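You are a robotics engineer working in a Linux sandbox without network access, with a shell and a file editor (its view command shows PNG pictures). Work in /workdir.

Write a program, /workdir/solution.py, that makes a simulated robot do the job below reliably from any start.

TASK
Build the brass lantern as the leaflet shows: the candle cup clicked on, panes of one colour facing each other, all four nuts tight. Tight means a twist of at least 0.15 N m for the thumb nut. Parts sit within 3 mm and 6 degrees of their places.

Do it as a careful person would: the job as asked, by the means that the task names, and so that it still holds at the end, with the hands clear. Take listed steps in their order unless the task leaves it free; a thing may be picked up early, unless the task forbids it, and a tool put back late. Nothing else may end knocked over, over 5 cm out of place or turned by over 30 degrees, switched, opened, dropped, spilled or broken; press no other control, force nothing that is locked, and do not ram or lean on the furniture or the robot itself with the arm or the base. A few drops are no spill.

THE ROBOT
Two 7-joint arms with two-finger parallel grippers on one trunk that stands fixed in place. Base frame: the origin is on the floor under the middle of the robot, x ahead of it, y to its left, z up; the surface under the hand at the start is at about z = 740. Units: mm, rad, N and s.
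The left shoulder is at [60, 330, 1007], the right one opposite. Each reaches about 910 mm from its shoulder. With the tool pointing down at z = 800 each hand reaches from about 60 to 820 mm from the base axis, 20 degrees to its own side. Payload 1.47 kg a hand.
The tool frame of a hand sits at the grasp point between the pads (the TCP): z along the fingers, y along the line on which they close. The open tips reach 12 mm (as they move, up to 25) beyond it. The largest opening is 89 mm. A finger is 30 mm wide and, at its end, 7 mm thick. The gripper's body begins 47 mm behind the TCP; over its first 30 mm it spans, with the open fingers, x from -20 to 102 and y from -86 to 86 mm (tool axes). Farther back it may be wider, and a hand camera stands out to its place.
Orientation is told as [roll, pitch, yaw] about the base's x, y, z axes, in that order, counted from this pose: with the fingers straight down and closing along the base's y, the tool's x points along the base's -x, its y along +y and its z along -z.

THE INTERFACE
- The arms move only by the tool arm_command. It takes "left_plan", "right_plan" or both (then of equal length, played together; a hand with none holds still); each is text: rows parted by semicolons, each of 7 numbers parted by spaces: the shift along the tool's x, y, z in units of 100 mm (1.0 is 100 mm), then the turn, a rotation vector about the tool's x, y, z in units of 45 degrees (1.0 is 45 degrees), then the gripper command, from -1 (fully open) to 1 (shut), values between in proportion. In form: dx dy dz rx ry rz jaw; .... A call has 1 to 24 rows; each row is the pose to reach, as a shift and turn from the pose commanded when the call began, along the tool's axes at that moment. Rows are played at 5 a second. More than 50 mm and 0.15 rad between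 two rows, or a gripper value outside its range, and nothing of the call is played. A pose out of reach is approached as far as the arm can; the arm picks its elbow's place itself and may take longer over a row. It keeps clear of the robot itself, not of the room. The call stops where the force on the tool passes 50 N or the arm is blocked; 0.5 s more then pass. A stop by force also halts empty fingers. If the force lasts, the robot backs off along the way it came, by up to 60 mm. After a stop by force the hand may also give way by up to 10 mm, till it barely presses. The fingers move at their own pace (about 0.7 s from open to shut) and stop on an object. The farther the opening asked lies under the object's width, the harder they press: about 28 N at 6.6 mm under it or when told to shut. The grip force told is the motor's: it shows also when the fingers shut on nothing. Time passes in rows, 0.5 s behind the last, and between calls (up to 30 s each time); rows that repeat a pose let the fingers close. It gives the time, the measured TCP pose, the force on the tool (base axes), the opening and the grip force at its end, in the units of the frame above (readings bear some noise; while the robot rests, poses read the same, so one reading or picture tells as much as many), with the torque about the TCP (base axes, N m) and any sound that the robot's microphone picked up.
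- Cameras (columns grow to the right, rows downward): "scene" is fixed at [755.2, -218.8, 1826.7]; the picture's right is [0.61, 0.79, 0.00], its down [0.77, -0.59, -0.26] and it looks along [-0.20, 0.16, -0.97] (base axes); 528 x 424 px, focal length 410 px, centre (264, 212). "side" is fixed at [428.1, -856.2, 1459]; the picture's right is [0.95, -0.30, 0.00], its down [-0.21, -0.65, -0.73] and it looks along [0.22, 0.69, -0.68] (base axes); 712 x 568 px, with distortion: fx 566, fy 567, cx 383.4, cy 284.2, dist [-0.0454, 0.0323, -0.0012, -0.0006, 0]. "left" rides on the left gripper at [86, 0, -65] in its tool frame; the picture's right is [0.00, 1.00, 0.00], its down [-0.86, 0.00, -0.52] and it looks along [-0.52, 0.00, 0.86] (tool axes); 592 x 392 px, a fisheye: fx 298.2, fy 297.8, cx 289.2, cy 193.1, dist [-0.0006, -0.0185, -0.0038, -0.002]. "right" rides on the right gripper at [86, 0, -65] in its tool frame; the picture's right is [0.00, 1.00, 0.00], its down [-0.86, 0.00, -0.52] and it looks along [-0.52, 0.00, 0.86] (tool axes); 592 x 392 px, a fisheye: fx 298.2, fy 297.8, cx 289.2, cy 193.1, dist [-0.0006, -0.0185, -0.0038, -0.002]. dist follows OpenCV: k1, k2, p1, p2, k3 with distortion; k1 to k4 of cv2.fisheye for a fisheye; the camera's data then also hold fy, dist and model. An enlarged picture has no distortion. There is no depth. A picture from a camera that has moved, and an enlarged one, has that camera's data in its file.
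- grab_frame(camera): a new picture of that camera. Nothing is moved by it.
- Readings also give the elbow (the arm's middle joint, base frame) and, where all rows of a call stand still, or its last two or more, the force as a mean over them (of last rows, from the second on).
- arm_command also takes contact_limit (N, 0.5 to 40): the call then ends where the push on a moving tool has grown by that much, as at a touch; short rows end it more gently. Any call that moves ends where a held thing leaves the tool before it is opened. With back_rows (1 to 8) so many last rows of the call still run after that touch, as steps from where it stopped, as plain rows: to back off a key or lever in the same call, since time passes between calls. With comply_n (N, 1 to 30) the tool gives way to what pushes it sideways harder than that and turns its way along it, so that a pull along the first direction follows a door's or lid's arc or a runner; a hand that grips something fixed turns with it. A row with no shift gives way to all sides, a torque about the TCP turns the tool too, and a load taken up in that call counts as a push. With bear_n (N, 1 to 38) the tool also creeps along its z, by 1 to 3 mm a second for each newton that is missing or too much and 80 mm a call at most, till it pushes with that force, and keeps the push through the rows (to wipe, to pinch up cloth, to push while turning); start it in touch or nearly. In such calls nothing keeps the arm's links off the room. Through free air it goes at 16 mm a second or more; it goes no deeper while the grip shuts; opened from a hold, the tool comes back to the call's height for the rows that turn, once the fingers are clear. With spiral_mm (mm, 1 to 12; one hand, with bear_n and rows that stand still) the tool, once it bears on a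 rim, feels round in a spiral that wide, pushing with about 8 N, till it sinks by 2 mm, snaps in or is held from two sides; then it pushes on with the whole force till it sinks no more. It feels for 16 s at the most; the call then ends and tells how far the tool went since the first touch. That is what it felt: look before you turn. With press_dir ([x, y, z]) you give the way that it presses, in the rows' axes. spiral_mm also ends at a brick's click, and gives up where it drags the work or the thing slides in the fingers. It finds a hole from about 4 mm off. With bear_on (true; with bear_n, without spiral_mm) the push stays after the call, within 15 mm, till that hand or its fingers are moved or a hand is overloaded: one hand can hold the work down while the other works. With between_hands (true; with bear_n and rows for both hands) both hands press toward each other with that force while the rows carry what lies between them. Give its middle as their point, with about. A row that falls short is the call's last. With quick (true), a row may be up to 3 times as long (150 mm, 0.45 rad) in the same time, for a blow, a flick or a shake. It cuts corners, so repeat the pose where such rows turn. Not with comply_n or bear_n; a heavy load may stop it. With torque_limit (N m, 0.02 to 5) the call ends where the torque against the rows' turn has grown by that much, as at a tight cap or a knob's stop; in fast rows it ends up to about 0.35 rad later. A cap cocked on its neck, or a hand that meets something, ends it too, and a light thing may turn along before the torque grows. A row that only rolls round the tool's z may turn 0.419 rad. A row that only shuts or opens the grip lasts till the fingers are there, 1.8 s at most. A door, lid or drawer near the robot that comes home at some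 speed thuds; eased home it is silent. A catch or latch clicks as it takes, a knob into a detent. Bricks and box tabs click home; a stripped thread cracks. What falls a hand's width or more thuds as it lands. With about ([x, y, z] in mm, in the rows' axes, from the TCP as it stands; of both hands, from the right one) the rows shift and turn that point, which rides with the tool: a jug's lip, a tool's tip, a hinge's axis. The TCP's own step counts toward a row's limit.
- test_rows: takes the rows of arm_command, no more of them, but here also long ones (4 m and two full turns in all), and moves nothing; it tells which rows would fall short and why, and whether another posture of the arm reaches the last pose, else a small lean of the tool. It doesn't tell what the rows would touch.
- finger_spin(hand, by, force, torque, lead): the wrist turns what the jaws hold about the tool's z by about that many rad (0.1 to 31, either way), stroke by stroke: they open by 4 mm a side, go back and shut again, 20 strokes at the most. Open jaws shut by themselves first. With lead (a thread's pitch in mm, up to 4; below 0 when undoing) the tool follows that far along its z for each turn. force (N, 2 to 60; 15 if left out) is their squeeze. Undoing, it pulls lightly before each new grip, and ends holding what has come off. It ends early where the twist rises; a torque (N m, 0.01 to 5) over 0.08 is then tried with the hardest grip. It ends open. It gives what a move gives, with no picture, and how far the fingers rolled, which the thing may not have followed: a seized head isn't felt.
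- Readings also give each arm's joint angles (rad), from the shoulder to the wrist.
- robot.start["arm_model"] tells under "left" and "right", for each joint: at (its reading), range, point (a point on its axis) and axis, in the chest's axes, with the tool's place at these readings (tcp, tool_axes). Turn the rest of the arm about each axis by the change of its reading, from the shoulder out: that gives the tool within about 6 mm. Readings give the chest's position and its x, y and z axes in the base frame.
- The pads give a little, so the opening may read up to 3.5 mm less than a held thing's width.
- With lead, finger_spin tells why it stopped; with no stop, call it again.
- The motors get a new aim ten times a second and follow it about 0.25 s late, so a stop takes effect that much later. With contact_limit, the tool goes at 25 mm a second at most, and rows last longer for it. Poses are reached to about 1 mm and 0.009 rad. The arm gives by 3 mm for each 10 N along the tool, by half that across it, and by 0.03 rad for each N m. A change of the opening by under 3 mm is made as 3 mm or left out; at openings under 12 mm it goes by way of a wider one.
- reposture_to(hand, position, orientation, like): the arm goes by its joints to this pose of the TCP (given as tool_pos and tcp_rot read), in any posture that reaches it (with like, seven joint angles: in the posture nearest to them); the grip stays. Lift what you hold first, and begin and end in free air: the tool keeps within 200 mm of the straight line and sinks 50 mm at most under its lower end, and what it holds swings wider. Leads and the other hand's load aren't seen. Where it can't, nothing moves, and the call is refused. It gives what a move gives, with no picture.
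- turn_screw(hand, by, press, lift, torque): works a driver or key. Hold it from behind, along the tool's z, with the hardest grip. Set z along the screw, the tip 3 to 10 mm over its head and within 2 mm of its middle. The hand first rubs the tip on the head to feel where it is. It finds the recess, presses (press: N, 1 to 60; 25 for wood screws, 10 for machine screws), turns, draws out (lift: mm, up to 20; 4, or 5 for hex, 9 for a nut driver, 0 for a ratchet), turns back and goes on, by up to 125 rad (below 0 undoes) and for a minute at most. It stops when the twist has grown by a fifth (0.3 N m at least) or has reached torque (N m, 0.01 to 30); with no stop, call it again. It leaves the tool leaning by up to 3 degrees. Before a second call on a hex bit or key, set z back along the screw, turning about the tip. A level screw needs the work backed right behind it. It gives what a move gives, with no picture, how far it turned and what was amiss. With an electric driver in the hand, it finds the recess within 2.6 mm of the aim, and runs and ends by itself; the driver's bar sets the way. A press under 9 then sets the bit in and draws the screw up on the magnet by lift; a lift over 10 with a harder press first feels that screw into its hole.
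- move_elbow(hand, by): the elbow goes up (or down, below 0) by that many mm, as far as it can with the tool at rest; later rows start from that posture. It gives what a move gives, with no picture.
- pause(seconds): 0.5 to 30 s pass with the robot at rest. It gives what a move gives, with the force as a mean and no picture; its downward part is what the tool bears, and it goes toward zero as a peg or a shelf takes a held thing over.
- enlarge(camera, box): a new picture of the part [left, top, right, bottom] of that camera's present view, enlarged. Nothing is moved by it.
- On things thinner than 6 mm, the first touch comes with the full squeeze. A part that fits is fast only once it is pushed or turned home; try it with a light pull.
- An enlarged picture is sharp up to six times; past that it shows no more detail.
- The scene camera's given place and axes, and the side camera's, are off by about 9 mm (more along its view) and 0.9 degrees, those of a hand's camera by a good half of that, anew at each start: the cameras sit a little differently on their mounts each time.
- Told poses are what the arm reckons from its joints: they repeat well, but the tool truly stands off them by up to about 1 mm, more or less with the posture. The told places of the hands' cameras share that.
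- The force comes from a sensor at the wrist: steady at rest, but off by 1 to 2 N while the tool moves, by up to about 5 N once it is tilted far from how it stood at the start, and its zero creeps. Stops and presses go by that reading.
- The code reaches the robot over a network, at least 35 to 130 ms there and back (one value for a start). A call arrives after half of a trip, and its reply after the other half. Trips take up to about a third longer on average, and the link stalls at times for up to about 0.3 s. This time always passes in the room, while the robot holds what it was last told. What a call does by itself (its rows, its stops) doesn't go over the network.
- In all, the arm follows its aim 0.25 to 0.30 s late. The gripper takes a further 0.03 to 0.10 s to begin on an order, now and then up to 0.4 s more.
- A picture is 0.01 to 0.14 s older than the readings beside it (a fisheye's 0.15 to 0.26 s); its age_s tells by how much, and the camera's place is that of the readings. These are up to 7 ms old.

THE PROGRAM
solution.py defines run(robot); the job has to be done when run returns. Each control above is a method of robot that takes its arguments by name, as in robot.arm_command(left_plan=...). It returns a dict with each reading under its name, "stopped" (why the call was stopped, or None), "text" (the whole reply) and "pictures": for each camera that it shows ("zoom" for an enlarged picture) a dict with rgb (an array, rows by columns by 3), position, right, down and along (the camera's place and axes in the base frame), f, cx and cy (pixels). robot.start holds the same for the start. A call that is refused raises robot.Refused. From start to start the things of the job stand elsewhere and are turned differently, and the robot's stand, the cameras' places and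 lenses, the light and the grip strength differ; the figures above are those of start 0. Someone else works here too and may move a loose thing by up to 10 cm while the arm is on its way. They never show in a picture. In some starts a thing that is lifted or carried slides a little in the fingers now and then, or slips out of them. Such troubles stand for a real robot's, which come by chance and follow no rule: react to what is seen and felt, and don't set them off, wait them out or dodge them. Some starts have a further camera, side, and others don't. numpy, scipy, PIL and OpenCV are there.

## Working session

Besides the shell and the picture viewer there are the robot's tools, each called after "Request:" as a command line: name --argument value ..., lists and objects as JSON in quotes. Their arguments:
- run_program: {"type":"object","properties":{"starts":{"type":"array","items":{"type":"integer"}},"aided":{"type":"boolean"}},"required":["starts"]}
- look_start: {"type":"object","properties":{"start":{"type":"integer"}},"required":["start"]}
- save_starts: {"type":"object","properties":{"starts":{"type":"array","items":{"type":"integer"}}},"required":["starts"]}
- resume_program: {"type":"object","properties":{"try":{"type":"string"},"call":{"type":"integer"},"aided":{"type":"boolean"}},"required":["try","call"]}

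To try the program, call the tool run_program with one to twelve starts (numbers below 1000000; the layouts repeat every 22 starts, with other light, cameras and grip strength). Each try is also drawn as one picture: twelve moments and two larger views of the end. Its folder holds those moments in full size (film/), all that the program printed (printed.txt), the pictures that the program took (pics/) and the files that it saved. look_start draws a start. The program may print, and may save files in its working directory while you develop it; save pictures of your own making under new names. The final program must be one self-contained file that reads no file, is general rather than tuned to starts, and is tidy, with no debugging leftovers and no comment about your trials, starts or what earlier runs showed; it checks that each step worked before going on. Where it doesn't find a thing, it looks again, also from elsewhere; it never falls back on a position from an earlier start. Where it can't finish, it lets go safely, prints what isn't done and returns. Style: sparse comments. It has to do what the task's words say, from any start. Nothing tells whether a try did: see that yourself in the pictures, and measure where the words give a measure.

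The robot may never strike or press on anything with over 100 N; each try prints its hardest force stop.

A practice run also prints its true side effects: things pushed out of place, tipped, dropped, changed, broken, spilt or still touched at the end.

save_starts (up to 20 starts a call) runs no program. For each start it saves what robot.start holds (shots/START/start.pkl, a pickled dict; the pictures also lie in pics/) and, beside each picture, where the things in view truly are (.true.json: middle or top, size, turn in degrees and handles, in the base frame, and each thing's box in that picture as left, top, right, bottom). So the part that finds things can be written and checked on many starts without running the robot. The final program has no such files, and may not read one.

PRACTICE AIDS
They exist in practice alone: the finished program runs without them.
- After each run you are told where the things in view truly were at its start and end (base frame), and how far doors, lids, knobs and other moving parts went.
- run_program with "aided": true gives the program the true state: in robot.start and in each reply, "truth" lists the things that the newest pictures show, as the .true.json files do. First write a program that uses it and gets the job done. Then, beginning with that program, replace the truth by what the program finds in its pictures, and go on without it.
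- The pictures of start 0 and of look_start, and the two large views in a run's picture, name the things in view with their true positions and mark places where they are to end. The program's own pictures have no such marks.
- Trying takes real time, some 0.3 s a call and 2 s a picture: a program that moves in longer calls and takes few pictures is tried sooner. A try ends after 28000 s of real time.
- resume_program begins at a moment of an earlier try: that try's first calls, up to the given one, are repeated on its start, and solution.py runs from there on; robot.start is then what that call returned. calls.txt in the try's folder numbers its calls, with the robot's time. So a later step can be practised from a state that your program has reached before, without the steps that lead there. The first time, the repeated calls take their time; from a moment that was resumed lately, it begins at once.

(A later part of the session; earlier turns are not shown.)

```bash
cd /workdir; cat src/e_hand.py; cat dev/dbg.py dev/trace.py dev/e5.py dev/e6.py dev/e9.py dev/fast.py dev/inject.py dev/e10.py dev/e7.py
```

```text
# ---------------------------------------------------------------- hands

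DOWN = np.diag([1.0, -1.0, -1.0])
WIDEST = 88.9


def tool_pose(p, swing, lean=(0, 0, 0)):
    """Fingers down and the camera towards the heading swing, then leant by a level rotation vector."""
    return frame(p, rot(lean) @ rot(Z * swing) @ DOWN)


def swing_and_lean(T, near):
    lean = between(-Z, T[:3, 2])
    return near + wrap(heading(rot(-lean) @ T[:3, 0]) - near), lean


class Mishap(Exception):
    """Something that a new look and another try may put right; part is a thing whose place is in doubt."""

    def __init__(self, text, part=None):
        super().__init__(text)
        self.part = part


class NoWay(Mishap):
    """No grasp takes the part from where it is to where it is wanted."""


class Hand:
    def __init__(self, robot, name, readings):
        self.robot, self.name, self.readings = robot, name, readings
        self.side = 1 if name == "left" else -1
        self.shoulder = np.array(readings["chest position"]) + robot.start["arm_model"][name]["point"][0]
        self.camera = robot.start["pictures"][name]
        self.lenses = [inv(self.pose) @ told_pose(self.camera)]
        self.mount, self.table = np.eye(4), None
        self.width, self.load, self.grasp, self.tare = WIDEST, None, None, 0.0
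        self.aim, self.drift, self.role = self.pose, 1.0, "working"

    def call(self, control, **arguments):
        reply = getattr(self.robot, control)(**arguments)
        self.readings.update(reply)
        return reply

    def read(self, what):
        return np.array(self.readings[f"{self.name}_{what}"], float)

    @property
    def pose(self):
        R = Rotation.from_euler("xyz", self.read("tcp_rot")).as_matrix() @ np.diag([-1.0, 1, -1])
        return frame(self.read("tool_pos"), R)

    @property
    def opening(self):
        return float(self.read("opening"))

    @property
    def lens(self):
        return rigid(np.mean(self.lenses, 0))

    @property
    def in_hand(self):
        return inv(self.grasp.pose)

    def wound(self, outward):
        """Whether a joint is on its way to its stop, or would be if the arm reached outward."""
        base, lean, upper, _, forearm, bend, _ = self.read("joint angles")
        return max(abs(base) - 0.4, abs(upper) - 0.4, abs(forearm)) > 1.8 or bend < -0.3 or (
            outward and lean < 0 and abs(upper) > 0.45)

    def bearing(self, T):
        return heading(T[:3, 3] - self.shoulder)

    def posture(self, T):
        """With the elbow up: the reach to spare in mm, the wrist's bend and roll, and the forearm's twist."""
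        z = T[..., :3, 2]
        forearm = flange = T[..., :3, 3] - 247 * z - self.shoulder
        for _ in range(3):
            out = unit(forearm - dot(forearm, z)[..., None] * z)
            wrist = flange - 76 * out
            reach, way = norm(wrist, axis=-1, keepdims=True), unit(wrist)
            drop = np.arccos(np.minimum((351 ** 2 + reach ** 2 - 298 ** 2) / (702 * reach), 1)) + 12.75 * DEG
            forearm = np.cos(drop) * way - np.sin(drop) * unit(Z - way * way[..., 2:])
        roll = np.arctan2(dot(out, T[..., :3, 1]), dot(out, T[..., :3, 0]))
        bend = dot(forearm, z)
        twist = dot(unit(z - bend[..., None] * forearm), unit(forearm * forearm[..., 2:] - Z))
        return 649 - reach[..., 0], np.arccos(np.clip(bend, -1, 1)), roll, np.arccos(np.clip(twist, -1, 1))

    def strain(self, T):
        """How awkward a pose is; infinite if the arm can't take it."""
        spare, bend, roll, twist = self.posture(T)
        lean = np.arccos(np.clip(-T[..., 2, 2], -1, 1))
        cost = (lean ** 2 + 0.3 * (np.maximum(40 - spare, 0) / 30) ** 2 + 2 * np.maximum(0.45 - bend, 0)
                + 0.02 * roll ** 2 + 0.3 * np.maximum(abs(roll) - 2, 0) + 0.5 * np.maximum(twist - 1.1, 0))
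        possible = (spare > 5) & (abs(roll) < 2.55) & (abs(bend - 1.2) < 1) & (twist < 1.6) & (lean < 1.4)
        return np.where(possible, cost, np.inf)

    def within_reach(self, T):
        for _ in range(40):
            if self.posture(T)[0] > 8:
                break
            T = frame(5 * unit((self.shoulder - T[:3, 3]) * [1, 1, 0])) @ T
        return T

    def path(self, goals, stride, sweep, start=None):
        """Poses through the goals; the wrist never rolls across its end stop."""
        last = self.aim if start is None else start
        _, _, _, _, forearm, _, wrist = self.read("joint angles")
        roll = self.posture(last)[2] if start is not None or abs(forearm) > 1.2 else self.side * wrist
        swing, lean = swing_and_lean(last, self.bearing(last) + roll)
        poses = []
        for goal in goals:
            to_swing, to_lean = swing_and_lean(goal, self.bearing(goal) + self.posture(goal)[2])
            way = goal[:3, 3] - last[:3, 3]
            count = int(1.25 * max(norm(way) / stride, (abs(to_swing - swing) + norm(to_lean - lean)) / sweep)) + 1
            for t in np.arange(1, count + 1) / count:
                t -= 0.25 * np.sin(2 * np.pi * t) / (2 * np.pi)
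                poses.append(tool_pose(last[:3, 3] + way * t, swing + (to_swing - swing) * t, lean + (to_lean - lean) * t))
            last, swing, lean = goal, to_swing, to_lean
        return poses

    def rows(self, poses):
        steps = [inv(self.aim) @ T for T in poses]
        jaw = np.clip(1 - 2 * self.width / WIDEST, -1, 1)
        text = ";".join(" ".join(f"{v:.5f}" for v in (*s[:3, 3] / 100, *rotvec(s) / (np.pi / 4), jaw)) for s in steps)
        return {self.name + "_plan": text}

    def play(self, poses, **options):
        stopped = self.call("arm_command", **self.rows(poses), **options)["stopped"]
        miss = inv(poses[-1]) @ self.pose
        if not stopped and norm(miss[:3, 3]) + 100 * norm(rotvec(miss)) > 8 + norm(self.read("force")):
            stopped = "fell short"
        self.aim, self.drift = (self.pose, 1.0) if stopped else (poses[-1], self.drift)
        return stopped

    def settle(self):
        """Rows count from the commanded pose, which is never told; at rest in free air the measured one shows it."""
        miss = inv(self.aim) @ self.pose
        self.aim = self.aim @ frame(self.drift * miss[:3, 3], rot(self.drift * rotvec(miss)))
        self.drift = max(self.drift / (1 + self.drift), 0.25)

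    def move(self, *goals, stride=45, sweep=0.14, still=1, **options):
        """Goes through the goals; tells why it was stopped, if it was."""
        poses = self.path(goals, stride, sweep)
        poses += poses[-1:] * still
        for part in np.array_split(np.array(poses), -(-len(poses) // 24)):
            stopped = self.play(part, **options)
            if stopped:
                return stopped
        if still:
            self.settle()
        return None

    def grip(self, width):
        self.width = width
        self.play([self.aim])
        return self.opening

    def act(self, control, **arguments):
        """A control that moves this hand by itself."""
        reply = self.call(control, hand=self.name, **arguments)
        self.aim, self.drift = self.pose, 1.0
        return reply

    def unwind(self):
        """Takes up the plainest posture, high over the hand's own side of the table."""
        for bearing in (0.25, 0.6):
            position = self.shoulder + rot(Z * self.side * bearing) @ (560, 0, 45)
            with suppress(self.robot.Refused):
                return self.act("reposture_to", position=position.tolist(), like=[-bearing, 0.3, 0, 2.2, 0, 1.4, 0],
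                                orientation=[0, 0, wrap(self.side * bearing + np.pi)])["stopped"]
        return None

    def outlook(self, T):
        """The view from a tool pose, for its geometry only."""
        right, down, along, position = (T @ LENS)[:3].T
        return View(dict(self.camera, position=position, right=right, down=down, along=along), LENS, self.mount)

    def picture(self, points=None, margin=8):
        """The camera's whole view, or an enlarged one of the given points."""
        if points is None:
            picture = self.call("grab_frame", camera=self.name)["pictures"][self.name]
        else:
            pixels = self.outlook(self.pose).project(np.asarray(points))
            size = np.array(self.camera["rgb"].shape[1::-1])
            low, high = np.clip(pixels.min(0) - margin, 0, size - 60), np.clip(pixels.max(0) + margin, 60, size)
            grow = np.maximum(60 - (high - low), 0) / 2
            box = [int(v) for v in (*np.maximum(low - grow, 0), *np.minimum(high + grow, size))]
            picture = self.call("enlarge", camera=self.name, box=box)["pictures"]["zoom"]
        self.lenses.append(inv(self.pose) @ told_pose(picture))
        return View(picture, self.lens, self.mount, self.opening, self.table)


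def calibrate(views, lens):
    """The camera's mount, from the open fingers' outline and from features that the views have in common."""
    mean = copy(views[0])
    mean.rgb = np.mean([view.rgb for view in views], 0).astype(np.uint8)
    mean.pose, mean.fingers, mean.maps = lens, [], {}
    fingers = Fit(finger_outline(), np.eye(4), [mean], [], (6, 5, 7, 0.6, 0.6, 0.6), frame()).search(5, 4000).search(2).refine()
    seen, told = (inv(lens) @ fingers.pose)[:3, 3], inv(lens)[:3, 3]

    sift = cv2.SIFT_create(contrastThreshold=0.02, enable_precise_upscale=True)
    features, pairs = [], []
    for view in views:
        keys, looks = sift.detectAndCompute(cv2.cvtColor(view.rgb, cv2.COLOR_RGB2GRAY), None)
        features.append((np.array([key.pt for key in keys]), looks))
    for i, (pixels, looks) in enumerate(features):
        for j, (pixels2, looks2) in enumerate(features[:i]):
            matches = [(a.queryIdx, a.trainIdx) for a, b in cv2.BFMatcher().knnMatch(looks, looks2, k=2)
                       if a.distance < 0.8 * b.distance]
            a, b = np.array(matches, int).reshape(-1, 2).T
            moved = norm(pixels[a] - pixels2[b], axis=1) > 4
            pairs.append((i, j, views[i].rays(pixels[a[moved]]), views[j].rays(pixels2[b[moved]])))

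    def misses(x):
        poses = [view.told @ frame(x[:3] + d[:3], rot(x[3:6] + d[3:])) for view, d in zip(views, x[6:].reshape(-1, 6))]
        out = []
        for i, j, a, b in pairs:
            a, b, base = a @ poses[i][:3, :3].T, b @ poses[j][:3, :3].T, poses[j][:3, 3] - poses[i][:3, 3]
            one, two = np.cross(base, a), np.cross(base, b)
            out.append(300 * (one * b).sum(1) / np.sqrt((one ** 2 + two ** 2).sum(1)))
        return np.concatenate(out)

    def cost(x, noise):
        miss = misses(x) / noise
        held = (x[:3] + rot(x[3:6]) @ seen - told) / 0.2 * (fingers.score > 0.6)
        return np.r_[np.sign(miss) * np.sqrt(np.log1p(miss ** 2)), x / prior, held]

    prior = np.r_[5, 5, 5, 0.01, 0.01, 0.01, np.tile([0.5, 0.5, 0.5, 0.001, 0.001, 0.001], len(views))]
    x = np.zeros(len(prior))
    for noise in (5, 1.5, 0.6):
        x = least_squares(cost, x, x_scale=prior, args=(noise,), max_nfev=15).x
    mount = frame(x[:3], rot(x[3:6]))
    mean.pose = lens @ mount
    fingers = Fit(finger_outline(), np.eye(4), [mean], [], (1, 1, 1, 0.05, 0.05, 0.05), frame()).search(1).refine()
    return inv(lens) @ inv(fingers.pose) @ lens @ mount if fingers.score > 0.6 else mount



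# ---- development hooks
import pickle as _pk, time as _tm, json as _js
_LOG=open('log.txt','w',buffering=1); _T0=_tm.time()
def log(*a): print(*a,file=_LOG)
def r1(v,n=1): return np.round(np.asarray(v,float),n).tolist()
def pstr(T): return '%s R%s'%(r1(T[:3,3]),r1(rotvec(T)/DEG))
_call=Hand.call
NCALL=[0]
def _logged(self,control,**k):
    r=_call(self,control,**k); NCALL[0]+=1
    if control in('enlarge','grab_frame'):
        return r
    extra={a:b for a,b in k.items() if not a.endswith('_plan') and a!='hand'}
    n=k.get(self.name+'_plan','').count(';')+1
    tail=[l[:16] if 'as was asked' in l and k.get('contact_limit') else l[:400] for l in r['text'].split('\n') if not l.startswith(('time','left_','right_','chest','left joints','right joints','truth','stops so far'))]
    log('  #%d %.0fs/%.0f %s %s n%d %s -> %s F%s T%s op%s/%s q%s %s'%(NCALL[0],r.get('time',0),_tm.time()-_T0,self.name[0],control[:5],n,extra or '',r1(self.read('tool_pos')),r1(self.read('force')),r1(self.read('torque'),2),self.opening,self.read('gripper_force'),r1(self.read('joint angles')),tail or ''))
    return r
Hand.call=_logged
def draw(view,items,others=(),name=None):
    im=view.rgb[...,::-1].copy()
    for k,(shape,pose) in enumerate(items):
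        e=Edges(view,shape,pose,[o for o in others if o[0] is not shape],500)
        for u in e.pixels: cv2.circle(im,(int(u[0]*16),int(u[1]*16)),10,[(0,255,0),(255,0,255),(0,255,255)][k%3],-1,cv2.LINE_AA,4)
    if name: cv2.imwrite('d%03d_%s.jpg'%(NCALL[0],name),im,[1,92])
    return im
def truth(readings,name): return [t for t in readings['truth'] if t['name']==name]
def tpose(t): return shift(*t['centre'][:2],t['foot_top_z'][0])@turn(Z,t['yaw']*DEG)
_play=Hand.play
def _pl(self,poses,**k):
    r=_play(self,poses,**k); m=self.pose; g=poses[-1]
    _LOG.seek(_LOG.tell()-1); log(' e%s%s'%(r1(m[:3,3]-g[:3,3]),r1(rotvec(m@inv(g))/DEG,2))); return r
Hand.play=_pl

# ---- tracing
import traceback as _tb
_refine=Fit.refine
LASTFIT=[]
def _ref(self,*a,**k):
    r=_refine(self,*a,**k); LASTFIT.append(self); del LASTFIT[:-40]; return r
Fit.refine=_ref
_pic=Hand.picture
VIEWS=[]; PICLOG=open('views.txt','w',buffering=1)
def _p(self,*a,**k):
    v=_pic(self,*a,**k); v.n=NCALL[0]; VIEWS.append(v); del VIEWS[:-3]; print(NCALL[0],self.name,self.opening,file=PICLOG); return v
Hand.picture=_p
def _wrap(cls,name,after):
    f=getattr(cls,name)
    def g(self,*a,**k):
        t=_tm.time(); before=after(self,'pre',a,None)
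        try: r=f(self,*a,**k)
        except Mishap as e:
            log('  !!',name,e); after(self,'fail',a,before); raise
        after(self,'post',a,(before,r,_tm.time()-t)); return r
    setattr(cls,name,g)
def tnear(b,part):
    tt=[t for t in b.readings.get('truth',[]) if KIND.get(t['name'])==part.kind]
    if not tt: return ''
    t=min(tt,key=lambda t:norm(t['centre']-part.middle)); return 'truth d%s yaw %s tilt %s z%s'%(r1(part.middle-t['centre']),t['yaw'],t['tilt'],t['foot_top_z'])
KIND={'lantern foot':'foot','short candle':'candle','corner post':'post','pierced panel':'panel','orange pane':'pane','blue pane':'pane','domed roof':'roof','candle cup':'cup'}
def listing(b):
    for p in b.parts:
        if p.seat is None: log('    P',p.kind,p.colour,'propped'*p.propped,r1(p.middle),'%.2f'%p.score,'tilt %.0f'%(np.arccos(np.clip(p.pose[2,2],-1,1))/DEG),tnear(b,p))
    log('    missing',[(s.kind,s.colour,b.lacking(s.kind,s.colour)) for s in b.missing()])
def _sight(b,when,a,x):
    hand,part=a[:2]
    if when=='pre': return part.pose
    log('  sight',part.kind,pstr(part.pose),'scores',[round(float(f.score),2) for f in LASTFIT[-(4 if part.kind=='nut' else 1):]],tnear(b,part))
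    draw(VIEWS[-1],[(part.shape,part.pose)],[(p.shape,p.pose) for p in b.parts if p is not part],part.kind)
_wrap(Builder,'sight',_sight)
def _lant(b,when,a,x):
    if when=='pre': return b.foot.pose
    f=LASTFIT[-1]; loads=[(h.load.shape,h.load.pose) for h in b.hands if h.load]
    log('  lantern',pstr(f.pose),'score %.2f'%f.score,'step',r1(f.step[:3]),r1(f.step[3:]/DEG,2),tnear(b,b.foot))
    it=[(f.shape,f.pose)]
    if f.score<0.45:
      for k,v in enumerate(a[0]): draw(v,it,it+loads,'lantern%d'%k)
_wrap(Builder,'lantern_in',_lant)
def _load(b,when,a,x):
    views,hand=a
    if when=='pre': return hand.in_hand
    f=max(LASTFIT[-2:],key=lambda f:f.score+0.05*(f is LASTFIT[-2])); log('  load score',[round(float(f.score),2) for f in LASTFIT[-2:]],'step',r1(f.step[:3],2),r1(f.step[3:]/DEG,2),'doubt',r1(f.doubt[:3],2),r1(f.doubt[3:]/DEG,2))
    for k,v in enumerate(views): draw(v,[(f.shape,f.pose)],[],'load%d'%k)
_wrap(Builder,'sight_load',_load)
def _conf(b,when,a,x):
    hand,part,seat=a
    if when=='pre': return
    fs=[f for f in LASTFIT if f.shape is part.shape and f.views and f.views[-1] is VIEWS[-1]]
    if not fs: return
    f=max(fs,key=lambda f:f.score)
    log('  confirm',part.kind,[round(float(f.score),2) for f in fs[:8]],'best %.2f'%f.score,pstr(inv(b.foot.pose@seat)@f.pose),'n',[len(e.index) for e,_ in f.edges(500)],tnear(b,part))
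    for k,v in enumerate(f.views): draw(v,[(f.shape,f.pose)],f.others,'confirm%d'%k)
_wrap(Builder,'confirm',_conf)
def _res(name):
    def h(b,when,a,x):
        if when=='post': log('  %s ->'%name,x[1] if name!='take' else (x[1][0].name,pstr(x[1][0].in_hand)),'%.1fs'%x[2])
    return h
def _meas(b,when,a,x):
    if when!='post': return
    part=a[0].load; tt=b.readings.get('truth',[])
    f=[t for t in tt if KIND.get(t['name'])=='foot']; p=[t for t in tt if KIND.get(t['name'])==part.kind]
    if f and p:
        t=min(p,key=lambda t:norm(t['centre']-part.middle)); d=(part.middle-b.foot.middle)-(np.array(t['centre'])-f[0]['centre'])
        log('  RELERR',part.kind,r1(d@np.array([unit(a[0].pose[:3,0]*[1,1,0]),unit(a[0].pose[:3,1]*[1,1,0]),Z]).T),'tilt',t['tilt'],'est %.1f'%(np.arccos(min(part.pose[2,2],1))/DEG))
_wrap(Builder,'measure',_meas)
def _rack(b,when,a,x):
    if when=='pre': return
    f=LASTFIT[-1]; log('  rack score %.2f'%f.score,'step',r1(f.step[:3]),r1(f.step[3:]/DEG,2),'doubt',r1(f.doubt[:3],2))
_wrap(Builder,'sight_rack',_rack)
for _n in ('feel','take','screw_down','thread','lower','shove','set_aside'): _wrap(Builder,_n,_res(_n))
def _insp(b,when,a,x):
    if when=='pre': return [(p.kind,'p'*p.propped,round(float(p.score),2)) for p in a[0]]
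    if when=='post':
        log('  inspect',r1(a[0][0].middle,0),[(*w,round(float(p.score),2),'t%.0f'%(np.arccos(np.clip(p.pose[2,2],-1,1))/DEG)) for w,p in zip(x[0],a[0])],tnear(b,a[0][0]))
        p=max(a[0],key=lambda p:p.score); cv2.imwrite('d%03d_inspect.jpg'%NCALL[0],np.hstack([cv2.resize(draw(v,[(p.shape,p.pose)]),(400,400)) for v in VIEWS]))
_wrap(Builder,'inspect',_insp)
def _reg(b,when,a,x):
    if when=='pre': save(b,'reg%d'%NCALL[0],[v.n for v in a[0].views])
    else: log('  register',when,x and '%.1fs'%x[2]); listing(b)
_wrap(Builder,'register',_reg)
def _rec(b,when,a,x):
    if when=='pre':
        log('MISHAP',NCALL[0],'try',b.tries,a[0]); print('mishap',NCALL[0],'%.0fs'%b.readings.get('time',0),a[0]); MISHAP[:]=[a[0]]; save(b,'m%d'%NCALL[0])
MISHAP=[]
_wrap(Builder,'recover',_rec)
def _pers(b,when,a,x):
    if when=='pre': log('STEP',len(b.built),a[0].__name__,a[1:3]); save(b,'%s%d'%(a[0].__name__[:3],len(b.built)))
_wrap(Builder,'persist',_pers)
_plan=plan
def plan(hand,part,*a,**k):
    t=_tm.time(); r=_plan(hand,part,*a,**k)
    log('  plan',hand.name,part.kind,r1(part.middle),r and ('cost %.2f'%r[0],pstr(r[1].pose),r[1].opening,'pick',r1(hand.posture(part.pose@r[1].pose),2),r1((part.pose@r[1].pose)[:3,2],2),'place',r1(hand.posture(r[2]@r[1].pose),2),r1((r[2]@r[1].pose)[:3,2],2)),'%.1fs'%(_tm.time()-t)); return r
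def _enc(b,v):
    if isinstance(v,Part): return ('PART',b.parts.index(v) if v in b.parts else None)
    if isinstance(v,Grasp): return ('GRASP',tuple(v))
    return v
def _dec(b,v):
    if isinstance(v,tuple) and len(v)==2 and isinstance(v[0],str):
        if v[0]=='PART': return None if v[1] is None else b.parts[v[1]]
        if v[0]=='GRASP': return Grasp(*v[1])
    return v
def save(b,tag,extra=None):
    st={'parts':[{k:v for k,v in p.__dict__.items() if k!='shape'} for p in b.parts],'n':NCALL[0],'extra':extra,'truth':b.readings.get('truth'),
        'readings':{k:v for k,v in b.readings.items() if k!='pictures'},'mishap':MISHAP and (str(MISHAP[0]),_enc(b,MISHAP[0].part)),
        'more':{k:_enc(b,v) for k,v in b.__dict__.items() if k not in('parts','hands','readings','robot','refuted') and not callable(v)},
        'hands':[{k:_enc(b,v) for k,v in h.__dict__.items() if k not in('robot','readings')} for h in b.hands]}
    for h in st['hands']: h['camera']=dict(h['camera'],rgb=h['camera']['rgb'].shape)
    _pk.dump(st,open('st_%s.pkl'%tag,'wb')); log('=== saved',tag,'call',NCALL[0],'time',b.readings.get('time'),'real %.0f'%(_tm.time()-_T0),'cpu %.0f rss %d'%(_tm.process_time(),__import__('resource').getrusage(0).ru_maxrss/1024))
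def restore(robot,f):
    st=_pk.load(open('/workdir/runs/'+f,'rb')); b=Builder.__new__(Builder); b.robot=robot; b.readings=dict(st['readings']); b.parts=[]
    if robot: b.readings.update(robot.start)
    b.refuted=[]
    for d in st['parts']: p=Part(d['kind'],d['colour']); p.__dict__.update({k:v for k,v in d.items() if k!='home'}); b.parts.append(p)
    b.hands=[]
    for d in st['hands']:
        if 'lens' in d: d['camera']=d.pop('lens'); d['lenses']=[LENS]
        h=Hand.__new__(Hand); h.drift=1.0; h.tare=0.0; h.__dict__.update({k:_dec(b,v) for k,v in d.items()}); h.robot=robot; h.readings=b.readings; b.hands.append(h)
        h.camera=dict(h.camera,rgb=np.zeros(h.camera['rgb'],np.uint8))
    NCALL[0]=st['n']; b.__dict__.update({k:_dec(b,v) for k,v in st['more'].items()})
    global ST; ST=st
    for p,d in zip(b.parts,st['parts']):
        if 'propped' not in d: p.propped=False
        if 'fast' not in d: p.fast=p.seat is not None
    if st['mishap']: MISHAP[:]=[Mishap(st['mishap'][0],_dec(b,st['mishap'][1]))]
    return b
_run=run
def run(robot):
    try: _run(robot)
    except Exception as e:
        log(_tb.format_exc()); print(_tb.format_exc()[-500:])
exec(open('/workdir/dev/fast.py').read())
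_run=run
def run(robot):
    try: _run(robot)
    except Exception as e:
        log(_tb.format_exc()); print(_tb.format_exc()[-500:])
exec(open('/workdir/dev/fast.py').read())
exec(open('/workdir/dev/inject.py').read())
import os
RNG=np.random.default_rng(int(os.getcwd().split('start')[-1])+1000)
CHANCE=dict(cup=.6,candle=.6,post=.3,panel=.35,pane=.35,roof=.6,nut=.35)
_pi=Builder.put_in; SEEN=set()
def _pd(self,part,seats):
    key=len(self.undone)
    if key not in SEEN:
        SEEN.add(key)
        if RNG.random()<CHANCE[part.kind]: DROP[0]=int(RNG.integers(1,18)); log('DROP planned',part.kind,DROP[0])
    try: return _pi(self,part,seats)
    finally: DROP[0]=None
Builder.put_in=_pd
_ms=Builder.measure
def _m2(self,hand): DROP[0]=None; return _ms(self,hand)
Builder.measure=_m2
_w=Builder.recover
def _quiet(self,m):
    import io,contextlib
    with contextlib.redirect_stdout(io.StringIO()): return _w(self,m)
Builder.recover=_quiet
_ps=Builder.persist
def _p2(self,*a):
    k=self.undone and self.undone[0].kind
    try: return _ps(self,*a)
    finally:
        if self.tries: print(k,'tries',self.tries,'call',NCALL[0],end='; ')
Builder.persist=_p2
_run=run
def run(robot):
    try: _run(robot)
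    except Exception as e:
        log(_tb.format_exc()); print(_tb.format_exc()[-500:])

def _quick(self,hand,seat):
    hand.load.fake=True; hand.load,hand.width=None,hand.grasp.opening; return True
Builder.screw_down=_quick
_home=Part.home.fget
Part.home=property(lambda s:(s.seat is not None and getattr(s,'fake',False)) or _home(s))

# ---- injected drops (development only)
_rows=Hand.rows
DROP=[None]
def _rw(self,poses):
    r=_rows(self,poses)
    if DROP[0] is not None and self.load:
        rows=r[self.name+'_plan'].split(';'); k=DROP[0]
        if k<len(rows):
            j=np.clip(1-2*(self.grasp.width+14)/WIDEST,-1,1)
            rows=rows[:k+4]; rows+=rows[-1:]*(k+4-len(rows)); n=len(rows)
            poses[:]=[poses[min(i,len(poses)-1)] for i in range(n)]
            rows=[' '.join(x.split()[:6]+['%.5f'%j]) if i>=k else x for i,x in enumerate(rows)]
            r={self.name+'_plan':';'.join(rows)}; DROP[0]=None; self.dropped=True
        else: DROP[0]-=len(rows)
    return r
Hand.rows=_rw
_play2=Hand.play
def _pl2(self,poses,**k):
    poses=list(poses); self.dropped=False; r=_play2(self,poses,**k)
    if self.dropped:
        log('  INJECTED drop of',self.load.kind,r1(self.pose[:3,3])); self.grip(0); return 'the held thing left the tool'
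    return r
Hand.play=_pl2
def run(robot):
    try:
        b=Builder(robot); b.take_stock(); b.choose_site(); h=b.hands[0]
        for n,(kind,side) in enumerate((('panel',1),('panel',-1),('pane',1))):
            part=sorted([p for p in b.loose(kind) if b.slot_of(p) is not None],key=lambda p:p.middle[0])[1]; home=b.slot_of(part)
            hand,_=b.take(part,lambda:b.easiest(part,[home],(28,)))
            b.lift(hand); x=b.loose('rack')[0].pose[:3,0]*side
            T=frame(x*(16 if kind=='panel' else 33)+2*Z)@home; T=frame(T[:3,3],rot(np.cross(Z,x)*0.3)@T[:3,:3])
            hand.move(shift(z=30)@T@hand.grasp.pose); b.feel(hand,T@hand.grasp.pose); hand.load=None; hand.grip(16); b.withdraw(hand)
            m=Mishap('test',part); b.tries=1; b.recover(m)
            for k in range(2):
                part=[p for p in b.loose(kind) if b.slot_of(p) is None][0]; log('>> before',r1(part.middle),tnear(b,part))
                try: b.shove(part)
                except Mishap as m:
                    log('>>',m); b.recover(m)
                if n: break
            part=[p for p in b.loose(kind) if b.slot_of(p) is None][0]; log('>> after',r1(part.middle),tnear(b,part))
            def back():
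                for _ in range(4):
                    p=b.carrier.load if b.carrier else ([p for p in b.loose(kind) if b.slot_of(p) is None or p.pose[2,2]**2<0.5] or [None])[0]
                    if not p: return
                    try: b.set_aside(p,b.hands)
                    except NoWay: b.shove(p)
            b.persist(back); log('>> back')
        b.stand_clear()
    except Exception as e:
        log(_tb.format_exc()); print(_tb.format_exc()[-500:])
def run(robot):
    try:
        b=restore(robot,'016_start7/st_m80.pkl'); h=b.hands[1]; part=h.load
        h.move(shift(z=15)@h.aim,still=2); A=h.aim
        for d in (0,.3,.6,.9,1.2,1.5,1.2,.9,.6,0):
            h.play([shift(d,0,0)@A]*2); p0=h.pose[:3,3]
            v=h.picture(b.foot.corners[b.foot.corners[:,2]<TABLE+40],12); T=Builder.lantern_in(b,[v])
            log('>> cmd',d,'read',r1(p0-A[:3,3],2),'after',r1(h.pose[:3,3]-A[:3,3],2),'cam',r1(v.tool[:3,3]-A[:3,3],2),'seen',r1(apply(inv(T),v.tool[:3,3])@b.foot.pose[:3,:3].T+b.foot.pose[:3,3]-A[:3,3],2))
        C=shift(566.2-A[0,3],-5.2-A[1,3],0)@A
        for d in ((0,0),(.7,0),(1.4,0),(2.2,0),(3.2,0),(-1.4,0),(-2.2,0),(0,1.4),(0,-1.4),(0,2.4)):
            h.move(shift(*d,-6)@C,still=2); f0=h.read('force'); t0=h.read('torque')
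            s=b.sink(h,840,(10,),12); log('>> d',d,'short',r1(s),r1(h.pose[:3,3]),'F',r1(h.read('force')-f0))
            if s>2:
                h.play([shift(z=-3)@h.aim]*3); log('>>    pressed',r1(h.pose[:3,3]),'F',r1(h.read('force')-f0),'T',r1(h.read('torque')-t0,2))
                h.play([shift(z=-3)@h.aim]*3); log('>>    pressed',r1(h.pose[:3,3]),'F',r1(h.read('force')-f0),'T',r1(h.read('torque')-t0,2))
            h.move(shift(z=858-h.aim[2,3])@h.aim,stride=8,still=2)
        v=h.picture(b.foot.corners); log('>>',b.readings['truth'][:3])
    except Exception as e:
        log(_tb.format_exc()); print(_tb.format_exc()[-500:])
```

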